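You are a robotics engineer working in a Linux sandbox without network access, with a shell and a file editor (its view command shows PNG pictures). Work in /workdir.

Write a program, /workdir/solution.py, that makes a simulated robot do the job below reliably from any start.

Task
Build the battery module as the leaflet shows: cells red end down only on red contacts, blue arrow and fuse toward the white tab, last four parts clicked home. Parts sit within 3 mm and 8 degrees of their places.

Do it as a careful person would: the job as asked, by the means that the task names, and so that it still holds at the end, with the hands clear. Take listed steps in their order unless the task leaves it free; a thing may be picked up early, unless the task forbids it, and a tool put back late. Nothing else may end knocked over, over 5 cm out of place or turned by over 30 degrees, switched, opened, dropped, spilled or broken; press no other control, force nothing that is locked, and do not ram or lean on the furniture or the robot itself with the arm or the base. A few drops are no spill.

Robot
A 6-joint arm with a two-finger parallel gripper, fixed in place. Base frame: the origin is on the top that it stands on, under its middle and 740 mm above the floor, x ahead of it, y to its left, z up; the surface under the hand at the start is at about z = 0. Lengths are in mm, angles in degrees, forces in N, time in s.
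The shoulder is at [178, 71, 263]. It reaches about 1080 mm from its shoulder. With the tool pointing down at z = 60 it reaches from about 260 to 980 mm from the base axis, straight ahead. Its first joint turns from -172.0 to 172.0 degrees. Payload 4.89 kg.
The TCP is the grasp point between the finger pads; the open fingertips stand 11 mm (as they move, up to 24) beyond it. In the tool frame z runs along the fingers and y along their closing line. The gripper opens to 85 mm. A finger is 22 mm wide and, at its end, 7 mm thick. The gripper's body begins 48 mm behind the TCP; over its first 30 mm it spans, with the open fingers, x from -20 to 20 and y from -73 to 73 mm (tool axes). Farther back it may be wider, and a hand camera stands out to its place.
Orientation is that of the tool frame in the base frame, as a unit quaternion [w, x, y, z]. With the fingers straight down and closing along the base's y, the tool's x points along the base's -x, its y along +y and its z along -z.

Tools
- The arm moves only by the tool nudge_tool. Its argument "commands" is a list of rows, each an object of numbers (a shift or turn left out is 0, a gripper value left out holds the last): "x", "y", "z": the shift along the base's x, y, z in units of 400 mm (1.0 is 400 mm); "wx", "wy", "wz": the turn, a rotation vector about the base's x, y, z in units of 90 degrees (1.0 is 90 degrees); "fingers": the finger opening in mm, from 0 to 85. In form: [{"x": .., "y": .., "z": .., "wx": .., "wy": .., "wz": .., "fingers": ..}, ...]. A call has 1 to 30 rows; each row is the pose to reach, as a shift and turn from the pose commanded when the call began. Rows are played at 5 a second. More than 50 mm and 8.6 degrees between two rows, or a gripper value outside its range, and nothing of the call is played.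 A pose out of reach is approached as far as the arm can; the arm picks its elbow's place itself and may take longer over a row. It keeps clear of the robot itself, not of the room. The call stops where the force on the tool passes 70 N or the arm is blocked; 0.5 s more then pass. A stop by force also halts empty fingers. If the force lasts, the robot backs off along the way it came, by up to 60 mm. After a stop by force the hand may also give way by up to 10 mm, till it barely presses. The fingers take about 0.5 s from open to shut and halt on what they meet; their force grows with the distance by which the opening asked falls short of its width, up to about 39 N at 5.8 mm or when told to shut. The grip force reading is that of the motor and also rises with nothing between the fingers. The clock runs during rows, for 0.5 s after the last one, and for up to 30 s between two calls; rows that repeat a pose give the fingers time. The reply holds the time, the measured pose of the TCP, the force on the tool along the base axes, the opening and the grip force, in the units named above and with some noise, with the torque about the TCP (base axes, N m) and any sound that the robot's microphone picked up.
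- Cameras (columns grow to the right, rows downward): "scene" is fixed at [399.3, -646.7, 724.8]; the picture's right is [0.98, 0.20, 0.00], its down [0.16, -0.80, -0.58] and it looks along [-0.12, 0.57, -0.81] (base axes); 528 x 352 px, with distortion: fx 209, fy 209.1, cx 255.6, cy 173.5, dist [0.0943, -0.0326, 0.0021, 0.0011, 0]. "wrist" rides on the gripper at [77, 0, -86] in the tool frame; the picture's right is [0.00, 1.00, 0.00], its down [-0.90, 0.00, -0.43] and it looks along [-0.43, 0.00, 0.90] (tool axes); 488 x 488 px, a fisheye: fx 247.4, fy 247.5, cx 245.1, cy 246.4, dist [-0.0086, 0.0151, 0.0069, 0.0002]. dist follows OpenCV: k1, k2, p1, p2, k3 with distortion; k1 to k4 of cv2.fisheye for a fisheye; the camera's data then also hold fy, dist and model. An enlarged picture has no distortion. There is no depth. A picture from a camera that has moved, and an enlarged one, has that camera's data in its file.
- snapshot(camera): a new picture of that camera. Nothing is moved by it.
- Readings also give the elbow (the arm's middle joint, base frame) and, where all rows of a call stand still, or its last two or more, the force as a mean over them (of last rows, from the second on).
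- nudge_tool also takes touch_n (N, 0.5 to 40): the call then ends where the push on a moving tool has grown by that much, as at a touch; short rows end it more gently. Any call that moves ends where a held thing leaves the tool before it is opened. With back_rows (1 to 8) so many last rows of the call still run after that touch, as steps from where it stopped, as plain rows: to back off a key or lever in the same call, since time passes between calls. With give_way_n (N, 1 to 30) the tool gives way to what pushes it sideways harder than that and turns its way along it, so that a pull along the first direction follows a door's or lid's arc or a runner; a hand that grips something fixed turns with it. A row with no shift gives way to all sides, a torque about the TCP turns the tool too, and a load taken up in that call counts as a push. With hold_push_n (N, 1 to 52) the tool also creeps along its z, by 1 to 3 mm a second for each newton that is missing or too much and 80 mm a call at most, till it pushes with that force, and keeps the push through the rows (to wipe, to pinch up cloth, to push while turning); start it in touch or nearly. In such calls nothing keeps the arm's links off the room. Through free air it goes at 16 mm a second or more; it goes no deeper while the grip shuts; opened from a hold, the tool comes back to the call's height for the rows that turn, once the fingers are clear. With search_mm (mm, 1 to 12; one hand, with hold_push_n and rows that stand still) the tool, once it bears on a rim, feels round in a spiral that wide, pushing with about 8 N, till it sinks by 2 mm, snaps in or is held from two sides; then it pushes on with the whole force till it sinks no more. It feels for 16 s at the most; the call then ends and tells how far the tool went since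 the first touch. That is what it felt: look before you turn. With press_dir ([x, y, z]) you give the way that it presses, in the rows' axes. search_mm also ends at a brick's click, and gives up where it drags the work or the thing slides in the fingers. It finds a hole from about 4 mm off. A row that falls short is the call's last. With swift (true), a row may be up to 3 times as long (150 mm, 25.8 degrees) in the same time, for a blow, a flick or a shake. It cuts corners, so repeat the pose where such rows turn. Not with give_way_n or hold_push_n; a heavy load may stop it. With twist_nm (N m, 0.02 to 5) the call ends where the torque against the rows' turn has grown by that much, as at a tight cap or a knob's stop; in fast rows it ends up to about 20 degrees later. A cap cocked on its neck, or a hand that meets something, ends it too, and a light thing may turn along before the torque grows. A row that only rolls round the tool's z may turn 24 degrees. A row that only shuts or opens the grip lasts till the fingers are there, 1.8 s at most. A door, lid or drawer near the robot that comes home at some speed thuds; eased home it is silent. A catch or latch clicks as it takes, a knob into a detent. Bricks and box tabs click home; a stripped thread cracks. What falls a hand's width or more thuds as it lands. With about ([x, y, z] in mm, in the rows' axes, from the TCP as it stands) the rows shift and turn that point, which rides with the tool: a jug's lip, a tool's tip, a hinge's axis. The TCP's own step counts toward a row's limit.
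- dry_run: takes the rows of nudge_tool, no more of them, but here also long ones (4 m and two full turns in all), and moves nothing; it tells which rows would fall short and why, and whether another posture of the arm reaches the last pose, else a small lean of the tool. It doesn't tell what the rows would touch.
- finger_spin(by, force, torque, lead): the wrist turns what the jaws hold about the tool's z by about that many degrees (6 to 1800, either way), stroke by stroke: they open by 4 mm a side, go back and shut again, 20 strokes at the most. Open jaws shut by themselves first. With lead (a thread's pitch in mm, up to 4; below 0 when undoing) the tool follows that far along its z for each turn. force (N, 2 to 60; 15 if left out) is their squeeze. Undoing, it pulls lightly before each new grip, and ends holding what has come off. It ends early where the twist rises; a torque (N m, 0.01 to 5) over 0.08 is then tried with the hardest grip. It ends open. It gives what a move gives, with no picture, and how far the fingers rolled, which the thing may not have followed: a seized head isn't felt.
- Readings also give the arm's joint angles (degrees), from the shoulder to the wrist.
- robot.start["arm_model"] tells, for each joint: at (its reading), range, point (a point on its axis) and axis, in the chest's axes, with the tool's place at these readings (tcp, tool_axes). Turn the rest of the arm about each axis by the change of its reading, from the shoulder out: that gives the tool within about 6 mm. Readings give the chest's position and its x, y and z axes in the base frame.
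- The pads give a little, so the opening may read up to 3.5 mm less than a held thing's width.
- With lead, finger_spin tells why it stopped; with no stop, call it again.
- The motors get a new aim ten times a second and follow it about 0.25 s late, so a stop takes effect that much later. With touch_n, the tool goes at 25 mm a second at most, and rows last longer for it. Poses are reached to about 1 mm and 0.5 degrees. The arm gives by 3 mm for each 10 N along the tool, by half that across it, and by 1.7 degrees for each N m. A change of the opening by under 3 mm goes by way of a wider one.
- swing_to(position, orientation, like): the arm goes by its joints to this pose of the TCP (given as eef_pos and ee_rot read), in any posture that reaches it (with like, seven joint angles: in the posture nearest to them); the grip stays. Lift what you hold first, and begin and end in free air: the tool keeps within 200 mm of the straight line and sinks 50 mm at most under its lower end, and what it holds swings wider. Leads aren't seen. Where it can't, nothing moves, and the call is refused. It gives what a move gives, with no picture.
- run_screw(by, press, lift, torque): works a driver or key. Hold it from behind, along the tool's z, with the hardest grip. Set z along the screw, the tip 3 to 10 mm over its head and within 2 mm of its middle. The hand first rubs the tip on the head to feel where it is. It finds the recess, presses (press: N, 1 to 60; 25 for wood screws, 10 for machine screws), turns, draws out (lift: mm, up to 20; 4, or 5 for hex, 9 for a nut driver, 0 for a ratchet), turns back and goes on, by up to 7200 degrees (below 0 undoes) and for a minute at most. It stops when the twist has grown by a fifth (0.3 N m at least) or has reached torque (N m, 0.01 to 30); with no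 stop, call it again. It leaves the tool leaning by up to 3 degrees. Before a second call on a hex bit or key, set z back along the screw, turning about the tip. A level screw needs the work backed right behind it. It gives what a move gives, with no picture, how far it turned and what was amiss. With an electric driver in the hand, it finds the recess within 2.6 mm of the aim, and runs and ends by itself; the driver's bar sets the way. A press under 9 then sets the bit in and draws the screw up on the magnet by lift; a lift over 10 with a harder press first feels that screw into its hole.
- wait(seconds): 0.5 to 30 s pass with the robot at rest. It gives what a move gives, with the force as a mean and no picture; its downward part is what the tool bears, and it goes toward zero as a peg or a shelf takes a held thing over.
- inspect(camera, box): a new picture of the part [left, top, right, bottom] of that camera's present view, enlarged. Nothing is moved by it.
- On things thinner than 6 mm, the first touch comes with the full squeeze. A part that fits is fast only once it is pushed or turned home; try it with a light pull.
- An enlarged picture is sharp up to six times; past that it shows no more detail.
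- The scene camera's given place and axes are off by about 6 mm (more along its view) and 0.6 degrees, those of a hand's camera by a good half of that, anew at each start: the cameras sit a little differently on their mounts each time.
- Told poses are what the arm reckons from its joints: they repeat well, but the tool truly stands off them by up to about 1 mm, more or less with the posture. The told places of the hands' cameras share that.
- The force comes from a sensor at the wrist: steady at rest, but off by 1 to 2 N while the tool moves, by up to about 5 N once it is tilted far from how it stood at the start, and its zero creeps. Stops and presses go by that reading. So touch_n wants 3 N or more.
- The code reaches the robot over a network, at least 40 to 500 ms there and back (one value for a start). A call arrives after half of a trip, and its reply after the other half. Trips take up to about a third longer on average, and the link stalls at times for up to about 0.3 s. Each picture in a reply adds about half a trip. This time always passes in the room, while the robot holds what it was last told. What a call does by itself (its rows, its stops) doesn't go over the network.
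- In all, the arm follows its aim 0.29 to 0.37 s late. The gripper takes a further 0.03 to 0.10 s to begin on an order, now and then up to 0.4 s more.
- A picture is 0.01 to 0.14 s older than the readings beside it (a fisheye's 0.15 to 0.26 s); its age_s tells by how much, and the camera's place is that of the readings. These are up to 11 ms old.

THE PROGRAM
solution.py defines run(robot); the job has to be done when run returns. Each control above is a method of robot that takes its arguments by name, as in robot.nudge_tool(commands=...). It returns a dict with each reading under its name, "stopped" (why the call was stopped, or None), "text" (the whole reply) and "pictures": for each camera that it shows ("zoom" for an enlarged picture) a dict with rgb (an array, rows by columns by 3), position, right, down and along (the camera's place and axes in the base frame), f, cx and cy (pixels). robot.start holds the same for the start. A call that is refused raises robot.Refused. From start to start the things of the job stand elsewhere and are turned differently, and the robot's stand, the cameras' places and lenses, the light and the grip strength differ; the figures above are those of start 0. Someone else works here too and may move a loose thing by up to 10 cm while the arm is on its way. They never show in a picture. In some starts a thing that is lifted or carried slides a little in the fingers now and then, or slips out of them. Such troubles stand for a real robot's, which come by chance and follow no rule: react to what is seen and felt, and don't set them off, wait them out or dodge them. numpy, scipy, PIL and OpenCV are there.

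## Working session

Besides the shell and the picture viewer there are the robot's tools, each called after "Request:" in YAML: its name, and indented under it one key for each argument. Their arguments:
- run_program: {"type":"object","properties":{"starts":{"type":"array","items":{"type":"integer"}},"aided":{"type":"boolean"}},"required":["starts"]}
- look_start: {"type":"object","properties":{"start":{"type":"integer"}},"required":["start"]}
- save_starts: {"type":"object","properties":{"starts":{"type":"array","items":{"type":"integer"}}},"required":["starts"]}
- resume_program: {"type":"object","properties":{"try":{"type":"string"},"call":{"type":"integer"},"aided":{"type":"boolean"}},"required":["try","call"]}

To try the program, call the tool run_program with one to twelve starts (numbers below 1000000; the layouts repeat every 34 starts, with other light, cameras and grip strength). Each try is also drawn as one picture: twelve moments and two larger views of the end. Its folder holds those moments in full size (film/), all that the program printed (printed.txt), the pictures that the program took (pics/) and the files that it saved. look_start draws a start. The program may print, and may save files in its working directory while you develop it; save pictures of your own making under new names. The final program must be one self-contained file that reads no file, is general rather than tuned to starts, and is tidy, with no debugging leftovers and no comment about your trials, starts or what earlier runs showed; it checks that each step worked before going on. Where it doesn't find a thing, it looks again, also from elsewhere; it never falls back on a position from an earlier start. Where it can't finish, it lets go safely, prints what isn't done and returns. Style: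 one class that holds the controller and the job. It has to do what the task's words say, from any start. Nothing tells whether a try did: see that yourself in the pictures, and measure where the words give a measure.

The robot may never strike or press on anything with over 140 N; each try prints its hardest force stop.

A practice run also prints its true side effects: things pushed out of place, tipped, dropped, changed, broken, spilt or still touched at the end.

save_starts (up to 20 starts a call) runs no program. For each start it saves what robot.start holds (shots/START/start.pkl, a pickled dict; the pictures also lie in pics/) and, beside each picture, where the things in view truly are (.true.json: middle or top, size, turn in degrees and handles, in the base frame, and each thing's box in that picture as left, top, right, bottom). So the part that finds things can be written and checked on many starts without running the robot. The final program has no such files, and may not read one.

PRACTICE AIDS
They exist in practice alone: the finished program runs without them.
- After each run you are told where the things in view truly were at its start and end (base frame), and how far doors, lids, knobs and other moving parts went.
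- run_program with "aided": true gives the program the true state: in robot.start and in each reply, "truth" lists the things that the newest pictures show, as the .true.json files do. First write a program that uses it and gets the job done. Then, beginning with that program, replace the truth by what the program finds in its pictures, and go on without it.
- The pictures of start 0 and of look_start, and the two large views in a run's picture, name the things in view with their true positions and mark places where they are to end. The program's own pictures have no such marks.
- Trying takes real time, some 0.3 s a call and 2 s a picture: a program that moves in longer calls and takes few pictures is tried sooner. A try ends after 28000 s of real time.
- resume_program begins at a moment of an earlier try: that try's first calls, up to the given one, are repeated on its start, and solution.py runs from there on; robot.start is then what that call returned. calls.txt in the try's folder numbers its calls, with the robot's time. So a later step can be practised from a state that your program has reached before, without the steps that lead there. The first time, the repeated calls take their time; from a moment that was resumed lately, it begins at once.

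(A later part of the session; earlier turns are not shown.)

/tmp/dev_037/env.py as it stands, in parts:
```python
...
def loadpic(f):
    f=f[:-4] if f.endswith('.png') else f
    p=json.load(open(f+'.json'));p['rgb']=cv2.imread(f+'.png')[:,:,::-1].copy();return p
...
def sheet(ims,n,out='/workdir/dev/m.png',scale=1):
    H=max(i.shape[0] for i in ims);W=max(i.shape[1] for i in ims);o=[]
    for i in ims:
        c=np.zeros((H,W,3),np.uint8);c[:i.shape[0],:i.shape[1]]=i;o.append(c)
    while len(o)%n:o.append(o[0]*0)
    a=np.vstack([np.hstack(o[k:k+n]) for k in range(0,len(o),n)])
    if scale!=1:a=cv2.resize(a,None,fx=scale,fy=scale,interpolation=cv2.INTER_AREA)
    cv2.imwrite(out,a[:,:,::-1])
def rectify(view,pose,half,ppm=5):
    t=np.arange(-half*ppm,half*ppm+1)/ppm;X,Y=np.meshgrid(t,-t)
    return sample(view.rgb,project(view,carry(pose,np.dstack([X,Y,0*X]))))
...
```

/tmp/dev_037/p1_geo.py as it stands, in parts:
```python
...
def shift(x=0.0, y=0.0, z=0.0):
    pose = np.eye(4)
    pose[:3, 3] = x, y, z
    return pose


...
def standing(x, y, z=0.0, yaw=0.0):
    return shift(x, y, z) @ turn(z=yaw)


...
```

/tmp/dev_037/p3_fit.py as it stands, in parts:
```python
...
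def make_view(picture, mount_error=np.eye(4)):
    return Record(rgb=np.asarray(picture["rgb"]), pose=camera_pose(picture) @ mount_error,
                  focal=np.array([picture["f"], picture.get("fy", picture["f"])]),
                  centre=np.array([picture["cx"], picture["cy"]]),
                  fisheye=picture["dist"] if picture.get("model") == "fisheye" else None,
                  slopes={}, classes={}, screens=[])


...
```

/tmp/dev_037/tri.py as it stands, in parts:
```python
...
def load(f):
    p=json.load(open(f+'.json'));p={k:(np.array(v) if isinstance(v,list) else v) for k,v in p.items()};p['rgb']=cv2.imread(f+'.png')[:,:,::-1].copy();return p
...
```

View /workdir/dev/m.png

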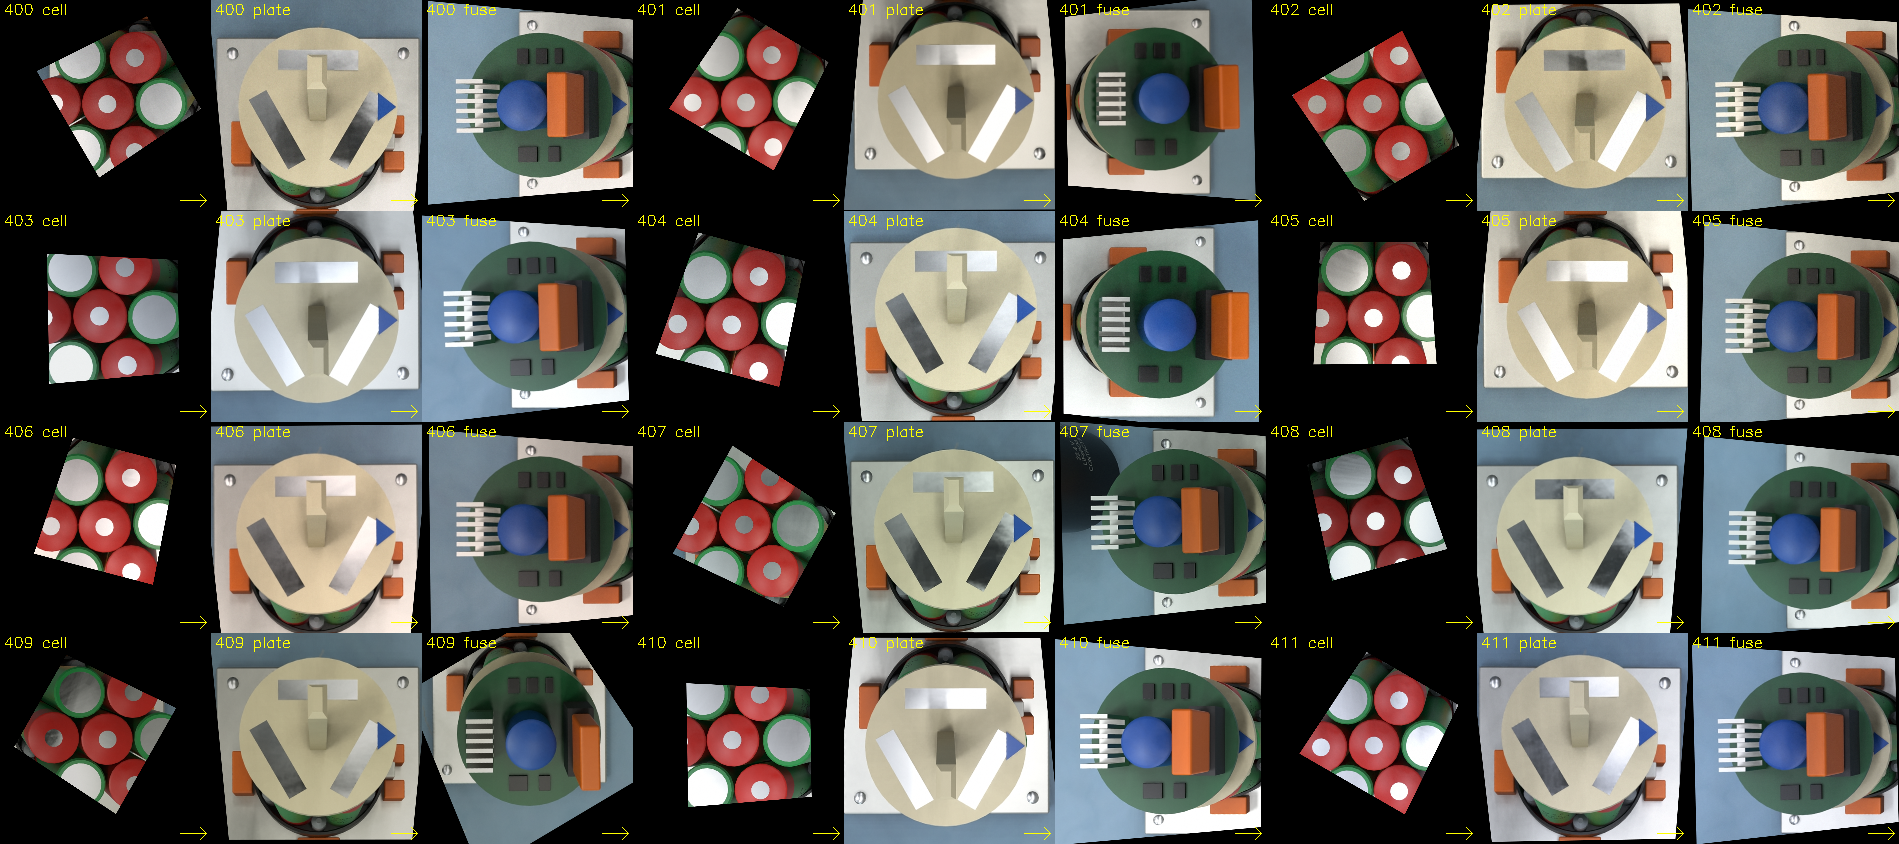

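Request:
run_program:
  starts: [412,413,414,415,416,417,418,419,420,421,422,423]

```text
start 412: the program ran to its end; ended at 726 s after 511 calls; force stops 0; side effects: none; picture: runs/039_start412/film.png
truly, at the start (base frame, mm): green battery cell middle [804.0, -234.0, 39.0], turned 8.0 degrees; green battery cell middle [736.0, -284.0, 39.0], turned 153.0 degrees; green battery cell middle [685.0, -293.0, 39.0], turned 176.0 degrees; green battery cell middle [607.0, -368.0, 33.0], turned 82.0 degrees; green battery cell middle [752.0, -224.0, 39.0], turned -138.0 degrees; green battery cell middle [700.0, -233.0, 39.0], turned -115.0 degrees; green battery cell middle [551.0, -130.0, 33.0], turned -127.0 degrees; bus plate middle [309.0, -182.0, 27.0], turned -49.0 degrees; spacer sleeve middle [465.0, -161.0, 13.0], turned 67.0 degrees; guard board middle [366.0, -399.0, 17.0], turned 97.0 degrees; retainer cap middle [248.0, -409.0, 9.0], turned 128.0 degrees; orange fuse middle [406.0, -208.0, 5.0], turned 97.0 degrees; module case middle [721.0, -436.0, 68.0], turned -13.0 degrees; module lid middle [481.0, -457.0, 7.0], turned 115.0 degrees; contact base middle [500.0, -306.0, 22.0], turned 180.0 degrees
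truly, at the end (base frame, mm): module case middle [501.0, -310.0, 92.0], turned -24.0 degrees; module lid middle [501.0, -310.0, 161.0], turned -180.0 degrees; contact base middle [501.0, -307.0, 22.0], turned 180.0 degrees; board rest middle [350.0, -360.0, 5.0], turned -180.0 degrees; cell rack middle [705.0, -261.0, 9.0], turned -170.0 degrees; fuse block middle [245.0, -295.0, 9.0], turned 180.0 degrees; module leaflet middle [488.0, -653.0, 133.0], turned -175.0 degrees
The module is built.

start 413: the program ran to its end; ended at 980 s after 530 calls; force stops 0; side effects: none; picture: runs/039_start413/film.png
truly, at the start (base frame, mm): green battery cell middle [910.0, -297.0, 13.0], turned -98.0 degrees; green battery cell middle [823.0, -377.0, 13.0], turned 2.0 degrees; green battery cell middle [742.0, -313.0, 39.0], turned 164.0 degrees; green battery cell middle [590.0, -297.0, 33.0], turned -115.0 degrees; green battery cell middle [807.0, -87.0, 33.0], turned -161.0 degrees; green battery cell middle [770.0, -258.0, 39.0], turned -127.0 degrees; green battery cell middle [718.0, -256.0, 39.0], turned -104.0 degrees; bus plate middle [401.0, -153.0, 27.0], turned 115.0 degrees; spacer sleeve middle [87.0, -413.0, 13.0], turned -103.0 degrees; guard board middle [459.0, -493.0, 10.0], turned 7.0 degrees; retainer cap middle [103.0, -361.0, 9.0], turned -64.0 degrees; orange fuse middle [279.0, -128.0, 5.0], turned 50.0 degrees; module case middle [721.0, -451.0, 68.0], turned -25.0 degrees; module lid middle [243.0, -402.0, 7.0], turned -173.0 degrees; contact base middle [500.0, -306.0, 22.0], turned 180.0 degrees; board rest middle [350.0, -360.0, 5.0], turned 180.0 degrees
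truly, at the end (base frame, mm): module case middle [500.0, -310.0, 92.0], turned 16.0 degrees; module lid middle [500.0, -310.0, 161.0], turned -180.0 degrees; contact base middle [500.0, -307.0, 22.0], turned -180.0 degrees; board rest middle [350.0, -360.0, 5.0], turned 180.0 degrees; fuse block middle [245.0, -295.0, 9.0], turned 180.0 degrees; cell rack middle [769.0, -286.0, 9.0], turned 178.0 degrees; module leaflet middle [481.0, -675.0, 133.0], turned -177.0 degrees
Trouble: the sleeve is not where it was seen.
The module is built.

start 414: the program ran to its end; ended at 939 s after 573 calls; force stops 0; side effects: none; picture: runs/039_start414/film.png
truly, at the start (base frame, mm): green battery cell middle [899.0, -280.0, 33.0], turned -92.0 degrees; green battery cell middle [853.0, -195.0, 39.0], turned 133.0 degrees; green battery cell middle [801.0, -186.0, 39.0], turned 156.0 degrees; green battery cell middle [727.0, -334.0, 33.0], turned -171.0 degrees; green battery cell middle [888.0, -144.0, 39.0], turned -158.0 degrees; green battery cell middle [837.0, -135.0, 39.0], turned -135.0 degrees; green battery cell middle [786.0, -126.0, 39.0], turned -112.0 degrees; bus plate middle [495.0, -82.0, 27.0], turned -52.0 degrees; spacer sleeve middle [313.0, -156.0, 13.0], turned 84.0 degrees; guard board middle [367.0, -431.0, 10.0], turned -165.0 degrees; retainer cap middle [284.0, -408.0, 9.0], turned -178.0 degrees; orange fuse middle [468.0, -242.0, 10.0], turned 2.0 degrees; module case middle [524.0, -404.0, 68.0], turned 0.0 degrees; module lid middle [195.0, -459.0, 7.0], turned -9.0 degrees; board rest middle [400.0, -310.0, 5.0], turned 180.0 degrees; fuse block middle [295.0, -245.0, 9.0], turned 180.0 degrees
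truly, at the end (base frame, mm): module case middle [550.0, -260.0, 92.0], turned 15.0 degrees; module lid middle [550.0, -260.0, 161.0], turned 0.0 degrees; contact base middle [550.0, -256.0, 22.0], turned -180.0 degrees; board rest middle [400.0, -310.0, 5.0], turned 180.0 degrees; fuse block middle [295.0, -245.0, 9.0], turned 180.0 degrees; module leaflet middle [538.0, -604.0, 133.0], turned 177.0 degrees; cell rack middle [831.0, -162.0, 9.0], turned 170.0 degrees
Trouble: the fingers missed the fuse.
The module is built.

start 415: the program ran to its end; ended at 989 s after 653 calls; force stops 0; side effects: none; picture: runs/039_start415/film.png
truly, at the start (base frame, mm): green battery cell middle [929.0, -268.0, 13.0], turned 94.0 degrees; green battery cell middle [815.0, -291.0, 39.0], turned 142.0 degrees; green battery cell middle [763.0, -291.0, 39.0], turned 165.0 degrees; green battery cell middle [405.0, -347.0, 33.0], turned 60.0 degrees; green battery cell middle [842.0, -236.0, 39.0], turned -149.0 degrees; green battery cell middle [790.0, -235.0, 39.0], turned -126.0 degrees; green battery cell middle [639.0, -267.0, 33.0], turned -80.0 degrees; bus plate middle [487.0, -131.0, 27.0], turned 98.0 degrees; spacer sleeve middle [315.0, -226.0, 13.0], turned 63.0 degrees; guard board middle [609.0, -449.0, 10.0], turned 178.0 degrees; retainer cap middle [453.0, -453.0, 9.0], turned 143.0 degrees; orange fuse middle [81.0, -401.0, 5.0], turned -27.0 degrees; module case middle [727.0, -443.0, 68.0], turned -94.0 degrees; module lid middle [192.0, -469.0, 7.0], turned 104.0 degrees; contact base middle [500.0, -306.0, 22.0], turned 180.0 degrees; board rest middle [350.0, -360.0, 5.0], turned 180.0 degrees
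truly, at the end (base frame, mm): module case middle [500.0, -310.0, 92.0], turned -159.0 degrees; module lid middle [500.0, -310.0, 161.0], turned -180.0 degrees; contact base middle [500.0, -307.0, 22.0], turned 180.0 degrees; board rest middle [350.0, -360.0, 5.0], turned 180.0 degrees; module leaflet middle [538.0, -631.0, 133.0], turned 177.0 degrees; fuse block middle [245.0, -295.0, 9.0], turned 180.0 degrees; cell rack middle [789.0, -263.0, 9.0], turned 179.0 degrees
Trouble: the cell has left the fingers.
Trouble: the cell is not where it was seen.
Trouble: the cell is not where it was seen.
Trouble: the cell is not where it was seen.
Trouble: the cell has left the fingers.
Trouble: the case has left the fingers.
The module is built.

start 416: the program ran to its end; ended at 812 s after 571 calls; force stops 0; side effects: none; picture: runs/039_start416/film.png
truly, at the start (base frame, mm): green battery cell middle [383.0, -192.0, 33.0], turned 16.0 degrees; green battery cell middle [384.0, -343.0, 33.0], turned 19.0 degrees; green battery cell middle [269.0, -383.0, 39.0], turned -101.0 degrees; green battery cell middle [397.0, -676.0, 33.0], turned 81.0 degrees; green battery cell middle [219.0, -277.0, 39.0], turned -175.0 degrees; green battery cell middle [212.0, -360.0, 39.0], turned -32.0 degrees; green battery cell middle [214.0, -412.0, 39.0], turned -9.0 degrees; bus plate middle [69.0, -682.0, 27.0], turned 2.0 degrees; spacer sleeve middle [246.0, -782.0, 13.0], turned -148.0 degrees; guard board middle [205.0, -927.0, 10.0], turned -36.0 degrees; retainer cap middle [133.0, -610.0, 9.0], turned 104.0 degrees; orange fuse middle [430.0, -731.0, 5.0], turned 32.0 degrees; module case middle [418.0, -458.0, 68.0], turned -4.0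 degrees; module lid middle [435.0, -850.0, 7.0], turned -112.0 degrees; module leaflet middle [655.0, -557.0, 133.0], turned -98.0 degrees
truly, at the end (base frame, mm): module case middle [309.0, -600.0, 92.0], turned -21.0 degrees; module lid middle [309.0, -600.0, 162.0], turned -90.0 degrees; contact base middle [306.0, -600.0, 22.0], turned -89.0 degrees; board rest middle [360.0, -750.0, 5.0], turned -90.0 degrees; cell rack middle [240.0, -358.0, 9.0], turned -87.0 degrees; fuse block middle [295.0, -855.0, 9.0], turned -90.0 degrees; module leaflet middle [655.0, -557.0, 133.0], turned -98.0 degrees
Trouble: the fingers missed the sleeve.
The module is built.

start 417: the program ran to its end; ended at 776 s after 558 calls; force stops 0; side effects: none; picture: runs/039_start417/film.png
truly, at the start (base frame, mm): green battery cell middle [857.0, -283.0, 33.0], turned -94.0 degrees; green battery cell middle [713.0, -249.0, 39.0], turned 144.0 degrees; green battery cell middle [661.0, -250.0, 39.0], turned 167.0 degrees; green battery cell middle [550.0, -263.0, 17.0], turned 84.0 degrees; green battery cell middle [799.0, -133.0, 13.0], turned 166.0 degrees; green battery cell middle [686.0, -194.0, 39.0], turned -124.0 degrees; green battery cell middle [531.0, -59.0, 33.0], turned 29.0 degrees; bus plate middle [447.0, -111.0, 27.0], turned -77.0 degrees; spacer sleeve middle [227.0, -82.0, 13.0], turned -34.0 degrees; guard board middle [426.0, -409.0, 10.0], turned -54.0 degrees; retainer cap middle [228.0, -148.0, 9.0], turned 120.0 degrees; orange fuse middle [312.0, -151.0, 5.0], turned 0.0 degrees; module case middle [691.0, -422.0, 68.0], turned -114.0 degrees; module lid middle [128.0, -353.0, 7.0], turned 74.0 degrees
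truly, at the end (base frame, mm): module case middle [450.0, -261.0, 92.0], turned -115.0 degrees; module lid middle [450.0, -260.0, 162.0], turned 180.0 degrees; contact base middle [450.0, -257.0, 22.0], turned 180.0 degrees; board rest middle [300.0, -310.0, 5.0], turned 180.0 degrees; cell rack middle [686.0, -221.0, 9.0], turned -179.0 degrees; fuse block middle [195.0, -245.0, 9.0], turned 180.0 degrees; module leaflet middle [393.0, -597.0, 133.0], turned 179.0 degrees
Trouble: the cell has left the fingers.
Trouble: the cell has left the fingers.
The module is built.

start 418: the program ran to its end; ended at 727 s after 520 calls; force stops 0; side effects: none; picture: runs/039_start418/film.png
truly, at the start (base frame, mm): green battery cell middle [908.0, -218.0, 33.0], turned -102.0 degrees; green battery cell middle [787.0, -275.0, 39.0], turned 154.0 degrees; green battery cell middle [736.0, -285.0, 39.0], turned 177.0 degrees; green battery cell middle [654.0, -454.0, 33.0], turned 30.0 degrees; green battery cell middle [802.0, -215.0, 39.0], turned -137.0 degrees; green battery cell middle [751.0, -225.0, 39.0], turned -114.0 degrees; green battery cell middle [700.0, -234.0, 39.0], turned -91.0 degrees; bus plate middle [341.0, -145.0, 27.0], turned 159.0 degrees; spacer sleeve middle [410.0, -464.0, 13.0], turned 46.0 degrees; guard board middle [418.0, -349.0, 19.0], turned -109.0 degrees; retainer cap middle [517.0, -85.0, 9.0], turned 10.0 degrees; orange fuse middle [332.0, -422.0, 5.0], turned 137.0 degrees; module case middle [767.0, -420.0, 68.0], turned -115.0 degrees; module lid middle [152.0, -410.0, 7.0], turned -30.0 degrees; fuse block middle [295.0, -295.0, 9.0], turned 180.0 degrees; board rest middle [400.0, -360.0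, 5.0], turned 180.0 degrees
truly, at the end (base frame, mm): module case middle [550.0, -311.0, 92.0], turned -115.0 degrees; module lid middle [550.0, -311.0, 162.0], turned 0.0 degrees; contact base middle [550.0, -307.0, 22.0], turned 180.0 degrees; board rest middle [400.0, -360.0, 5.0], turned 180.0 degrees; cell rack middle [756.0, -252.0, 9.0], turned -169.0 degrees; module leaflet middle [512.0, -643.0, 133.0], turned 175.0 degrees; fuse block middle [295.0, -295.0, 9.0], turned 180.0 degrees
The module is built.

start 419: the program ran to its end; ended at 780 s after 565 calls; force stops 0; side effects: none; picture: runs/039_start419/film.png
truly, at the start (base frame, mm): green battery cell middle [851.0, -292.0, 33.0], turned -119.0 degrees; green battery cell middle [826.0, -203.0, 39.0], turned 143.0 degrees; green battery cell middle [774.0, -203.0, 39.0], turned 166.0 degrees; green battery cell middle [533.0, -332.0, 33.0], turned -74.0 degrees; green battery cell middle [813.0, -19.0, 33.0], turned 121.0 degrees; green battery cell middle [800.0, -147.0, 39.0], turned -125.0 degrees; green battery cell middle [706.0, -278.0, 33.0], turned -106.0 degrees; bus plate middle [417.0, -92.0, 27.0], turned -37.0 degrees; spacer sleeve middle [406.0, -394.0, 13.0], turned -69.0 degrees; guard board middle [608.0, -29.0, 10.0], turned -152.0 degrees; retainer cap middle [482.0, -403.0, 9.0], turned 93.0 degrees; orange fuse middle [315.0, -131.0, 5.0], turned 102.0 degrees; module case middle [749.0, -377.0, 68.0], turned 86.0 degrees; module lid middle [180.0, -168.0, 7.0], turned -8.0 degrees; module leaflet middle [595.0, -548.0, 133.0], turned -177.0 degrees; board rest middle [400.0, -260.0, 5.0], turned 180.0 degrees
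truly, at the end (base frame, mm): module case middle [550.0, -210.0, 92.0], turned 145.0 degrees; module lid middle [550.0, -210.0, 161.0], turned 0.0 degrees; contact base middle [550.0, -207.0, 22.0], turned 180.0 degrees; board rest middle [400.0, -260.0, 5.0], turned 180.0 degrees; cell rack middle [800.0, -175.0, 9.0], turned -180.0 degrees; fuse block middle [295.0, -195.0, 9.0], turned 180.0 degrees; module leaflet middle [595.0, -548.0, 133.0], turned -177.0 degrees
Trouble: the case has left the fingers.
Trouble: the case does not sit in its place.
The module is built.

start 420: the program ran to its end; ended at 1026 s after 634 calls; force stops 0; side effects: none; picture: runs/039_start420/film.png
truly, at the start (base frame, mm): green battery cell middle [740.0, -397.0, 33.0], turned 18.0 degrees; green battery cell middle [689.0, -260.0, 39.0], turned 118.0 degrees; green battery cell middle [642.0, -238.0, 39.0], turned 141.0 degrees; green battery cell middle [419.0, -444.0, 33.0], turned -169.0 degrees; green battery cell middle [875.0, -314.0, 33.0], turned -50.0 degrees; green battery cell middle [689.0, -198.0, 39.0], turned -150.0 degrees; green battery cell middle [496.0, -179.0, 33.0], turned 164.0 degrees; bus plate middle [357.0, -171.0, 27.0], turned -169.0 degrees; spacer sleeve middle [317.0, -275.0, 13.0], turned -76.0 degrees; guard board middle [305.0, -463.0, 10.0], turned -94.0 degrees; retainer cap middle [231.0, -493.0, 9.0], turned 115.0 degrees; orange fuse middle [68.0, -365.0, 5.0], turned -105.0 degrees; module case middle [611.0, -445.0, 68.0], turned 45.0 degrees; module lid middle [173.0, -411.0, 7.0], turned 177.0 degrees; cell rack middle [677.0, -224.0, 9.0], turned 155.0 degrees; contact base middle [450.0,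 -306.0, 22.0], turned 180.0 degrees
truly, at the end (base frame, mm): module case middle [450.0, -310.0, 92.0], turned 23.0 degrees; module lid middle [450.0, -311.0, 162.0], turned 180.0 degrees; contact base middle [450.0, -307.0, 22.0], turned -180.0 degrees; board rest middle [300.0, -360.0, 5.0], turned 180.0 degrees; cell rack middle [677.0, -224.0, 9.0], turned 155.0 degrees; module leaflet middle [413.0, -638.0, 133.0], turned 180.0 degrees; fuse block middle [195.0, -295.0, 9.0], turned 180.0 degrees
Trouble: the cell has left the fingers.
Trouble: the cell does not sit in its place.
Trouble: the cell has left the fingers.
Trouble: the case is not where it was seen.
The module is built.

start 421: the program ran to its end; ended at 863 s after 549 calls; force stops 0; side effects: none; picture: runs/039_start421/film.png
truly, at the start (base frame, mm): green battery cell middle [915.0, -280.0, 33.0], turned -93.0 degrees; green battery cell middle [812.0, -200.0, 39.0], turned 139.0 degrees; green battery cell middle [644.0, -260.0, 33.0], turned -167.0 degrees; green battery cell middle [532.0, -320.0, 33.0], turned 74.0 degrees; green battery cell middle [841.0, -146.0, 39.0], turned -152.0 degrees; green battery cell middle [789.0, -142.0, 39.0], turned -129.0 degrees; green battery cell middle [631.0, 3.0, 33.0], turned 171.0 degrees; bus plate middle [357.0, -93.0, 27.0], turned 178.0 degrees; spacer sleeve middle [560.0, -16.0, 13.0], turned 48.0 degrees; guard board middle [409.0, -357.0, 10.0], turned 2.0 degrees; retainer cap middle [303.0, -386.0, 9.0], turned -66.0 degrees; orange fuse middle [239.0, -271.0, 5.0], turned 94.0 degrees; module case middle [783.0, -355.0, 68.0], turned -91.0 degrees; module lid middle [121.0, -384.0, 7.0],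 turned -53.0 degrees; module leaflet middle [535.0, -529.0, 133.0], turned -178.0 degrees; board rest middle [350.0, -260.0, 5.0], turned 180.0 degrees
truly, at the end (base frame, mm): module case middle [500.0, -210.0, 92.0], turned -94.0 degrees; module lid middle [500.0, -210.0, 161.0], turned 0.0 degrees; contact base middle [500.0, -207.0, 22.0], turned -180.0 degrees; board rest middle [350.0, -260.0, 5.0], turned 180.0 degrees; module leaflet middle [535.0, -529.0, 133.0], turned -178.0 degrees; fuse block middle [245.0, -195.0, 9.0], turned 180.0 degrees; cell rack middle [788.0, -171.0, 9.0], turned 176.0 degrees
Trouble: the cell did not come down on the table.
The module is built.

start 422: the program ran to its end; ended at 1172 s after 703 calls; force stops 0; side effects: none; picture: runs/039_start422/film.png
truly, at the start (base frame, mm): green battery cell middle [798.0, -241.0, 33.0], turned 157.0 degrees; green battery cell middle [676.0, -303.0, 39.0], turned 143.0 degrees; green battery cell middle [644.0, -382.0, 33.0], turned -24.0 degrees; green battery cell middle [523.0, -323.0, 33.0], turned 153.0 degrees; green battery cell middle [702.0, -247.0, 39.0], turned -148.0 degrees; green battery cell middle [554.0, -99.0, 33.0], turned -22.0 degrees; green battery cell middle [493.0, -139.0, 33.0], turned 95.0 degrees; bus plate middle [351.0, -137.0, 27.0], turned 28.0 degrees; spacer sleeve middle [234.0, -246.0, 13.0], turned 37.0 degrees; guard board middle [248.0, -359.0, 16.0], turned 34.0 degrees; retainer cap middle [48.0, -517.0, 9.0], turned -51.0 degrees; orange fuse middle [55.0, -241.0, 5.0], turned 158.0 degrees; module case middle [541.0, -413.0, 68.0], turned -158.0 degrees; module lid middle [48.0, -392.0, 7.0],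 turned -168.0 degrees; cell rack middle [650.0, -275.0, 9.0], turned 180.0 degrees; contact base middle [400.0, -306.0, 22.0], turned 180.0 degrees
truly, at the end (base frame, mm): module case middle [400.0, -310.0, 92.0], turned -159.0 degrees; module lid middle [399.0, -309.0, 162.0], turned -179.0 degrees; contact base middle [400.0, -306.0, 22.0], turned -180.0 degrees; board rest middle [205.0, -374.0, 5.0], turned 178.0 degrees; module leaflet middle [486.0, -606.0, 133.0], turned 173.0 degrees; fuse block middle [145.0, -295.0, 9.0], turned 180.0 degrees; cell rack middle [650.0, -275.0, 9.0], turned 180.0 degrees
Trouble: the cell has left the fingers.
Trouble: the cell has left the fingers.
Trouble: the cell has left the fingers.
Trouble: the cell does not sit in its place.
The module is built.

start 423: the program ran to its end; ended at 774 s after 509 calls; force stops 0; side effects: none; picture: runs/039_start423/film.png
truly, at the start (base frame, mm): green battery cell middle [846.0, -451.0, 33.0], turned -177.0 degrees; green battery cell middle [758.0, -359.0, 33.0], turned -77.0 degrees; green battery cell middle [637.0, -368.0, 33.0], turned -15.0 degrees; green battery cell middle [571.0, -474.0, 33.0], turned 10.0 degrees; green battery cell middle [829.0, -185.0, 39.0], turned -128.0 degrees; green battery cell middle [780.0, -202.0, 39.0], turned -105.0 degrees; green battery cell middle [694.0, -206.0, 39.0], turned 24.0 degrees; bus plate middle [509.0, -149.0, 27.0], turned -149.0 degrees; spacer sleeve middle [350.0, -278.0, 13.0], turned -135.0 degrees; guard board middle [374.0, -96.0, 10.0], turned 0.0 degrees; retainer cap middle [390.0, -472.0, 9.0], turned -30.0 degrees; orange fuse middle [73.0, -382.0, 5.0], turned -84.0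 degrees; module case middle [738.0, -527.0, 68.0], turned 65.0 degrees; module lid middle [203.0, -391.0, 7.0], turned 113.0 degrees; board rest middle [350.0, -360.0, 5.0], turned 180.0 degrees; contact base middle [500.0, -306.0, 22.0], turned 180.0 degrees
truly, at the end (base frame, mm): module case middle [500.0, -310.0, 92.0], turned 66.0 degrees; module lid middle [501.0, -309.0, 162.0], turned -180.0 degrees; contact base middle [500.0, -306.0, 22.0], turned -179.0 degrees; board rest middle [350.0, -360.0, 5.0], turned 180.0 degrees; fuse block middle [245.0, -295.0, 9.0], turned 180.0 degrees; module leaflet middle [427.0, -647.0, 133.0], turned 172.0 degrees; cell rack middle [789.0, -228.0, 9.0], turned -160.0 degrees
The module is built.
```

```bash
cd /workdir && cmp solution.py /tmp/final_v1.py && echo same && cat dev/t_inside.py && python3 dev/t_inside.py 039 "{412:(501,-310,180),413:(500,-310,180),414:(550,-260,180),415:(500,-310,180),416:(309,-600,-90),417:(450,-260,180),418:(550,-311,180),419:(550,-210,180),420:(450,-310,180),421:(500,-210,180),422:(400,-310,180),423:(500,-310,180)}"
```

```text
same
import sys,os
exec(open('/workdir/dev/env.py').read())
bases=eval(sys.argv[2]); ims=[]
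for s,(x,y,yaw) in bases.items():
    d=f'/workdir/runs/{sys.argv[1]}_start{s}/pics'
    base=standing(x,y,0,yaw-90)
    got={}
    for f in sorted(glob.glob(d+'/*_zoom.json'),key=lambda f:int(os.path.basename(f).split('_')[0]))[4:]:
        p=json.load(open(f)); c=np.array(p['position'])
        if abs(np.hypot(*(c[:2]-[x,y]))-77)<8 and p['along'][2]<-0.88:
            if abs(c[2]-257)<3.5 and 'plate' not in got: got['cell']=f
            if abs(c[2]-300)<3.5 and 'cell' in got and 'plate' not in got: got['plate']=f
            if abs(c[2]-257)<3.5 and 'plate' not in got: got['cell']=f
        if abs(np.hypot(*(c[:2]-[x,y]))-77)<30 and p['along'][2]<-0.88 and abs(c[2]-323)<3.5: got['fuse']=f
    for name,z in (('cell',81),('plate',84.5),('fuse',125)):
        if name not in got: ims.append(np.zeros((211,211,3),np.uint8)); continue
        v=make_view(loadpic(got[name][:-5]))
        a=np.ascontiguousarray(rectify(v,base@shift(z=z),52.5,2))
        cv2.putText(a,f'{s} {name}',(3,14),0,0.5,(255,255,0),1); cv2.arrowedLine(a,(180,200),(206,200),(255,255,0),1,tipLength=.3)
        ims.append(a)
sheet(ims,9)
```

View /workdir/dev/m.png

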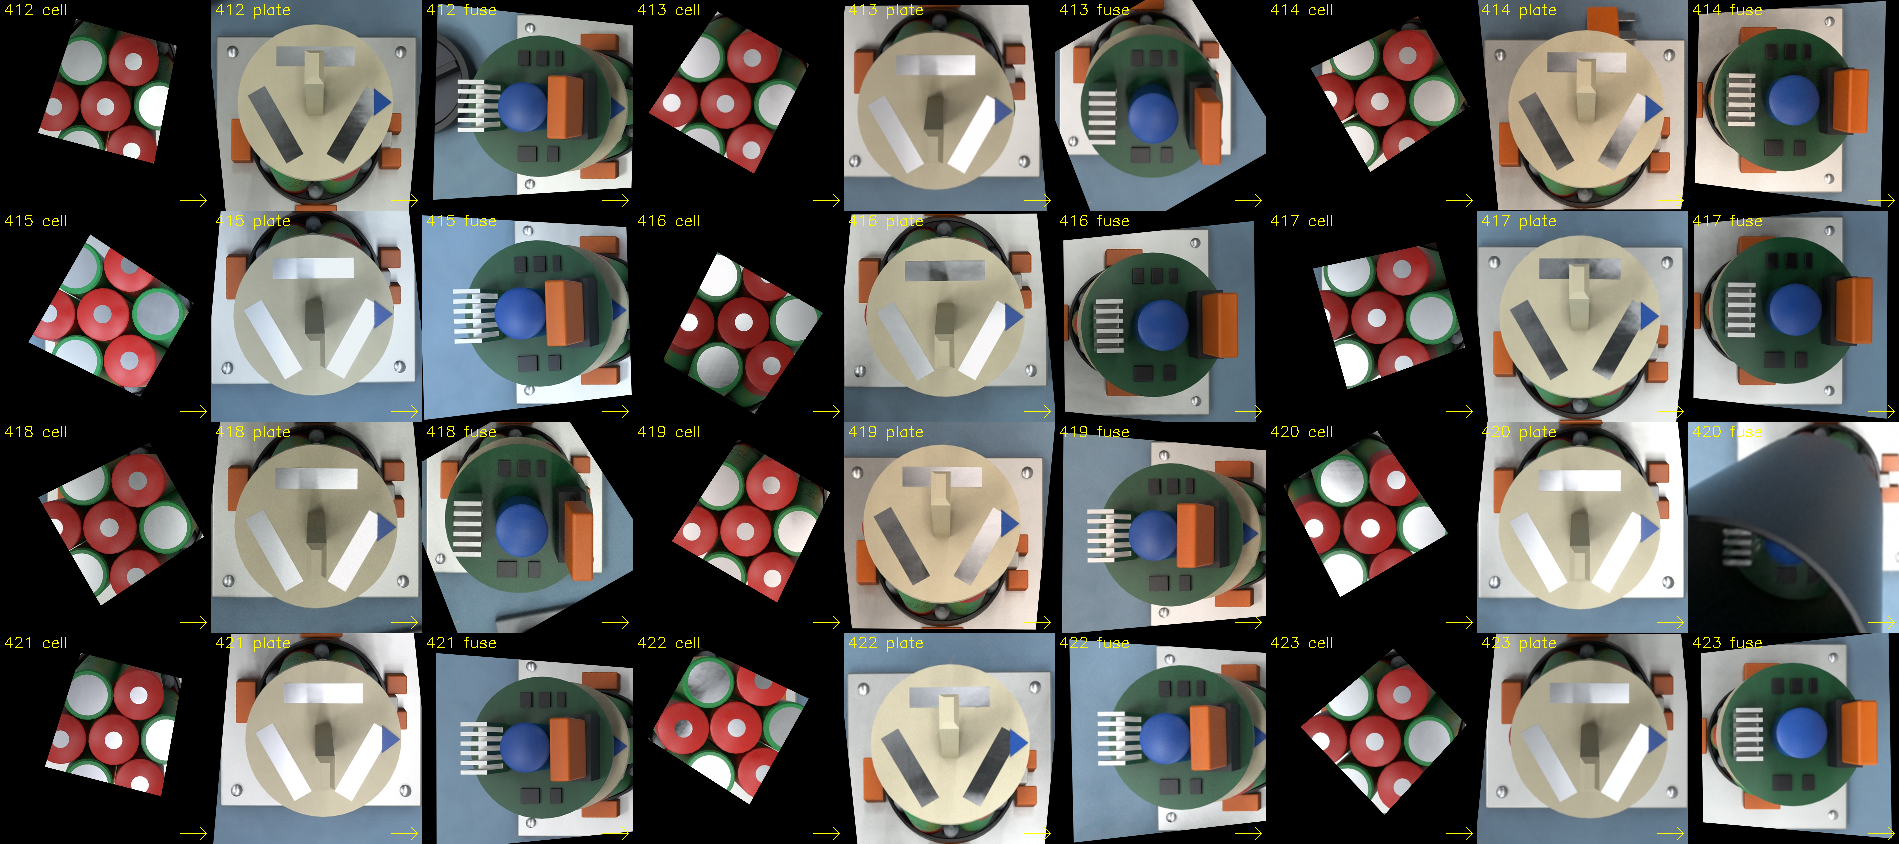

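```bash
cd /workdir && cat > dev/t_420.py <<'EOF'
import sys,os
exec(open('/workdir/dev/env.py').read())
x,y,yaw=450,-310,180
d='/workdir/runs/039_start420/pics'
base=standing(x,y,0,yaw-90); ims=[]
for f in sorted(glob.glob(d+'/*_zoom.json'),key=lambda f:int(os.path.basename(f).split('_')[0]))[4:]:
    p=json.load(open(f)); c=np.array(p['position'])
    if abs(np.hypot(*(c[:2]-[x,y]))-77)<30 and p['along'][2]<-0.88 and abs(c[2]-323)<3.5:
        v=make_view(loadpic(f[:-5]))
        a=np.ascontiguousarray(rectify(v,base@shift(z=125),52.5,2))
        cv2.putText(a,os.path.basename(f)[:8],(3,14),0,0.5,(255,255,0),1); ims.append(a)
sheet(ims,6)
EOF
python3 dev/t_420.py; cat runs/039_start420/printed.txt | tail -20
```

```text
Trouble: the cell has left the fingers.
Trouble: the cell does not sit in its place.
Trouble: the cell has left the fingers.
Trouble: the case is not where it was seen.
The module is built.
```

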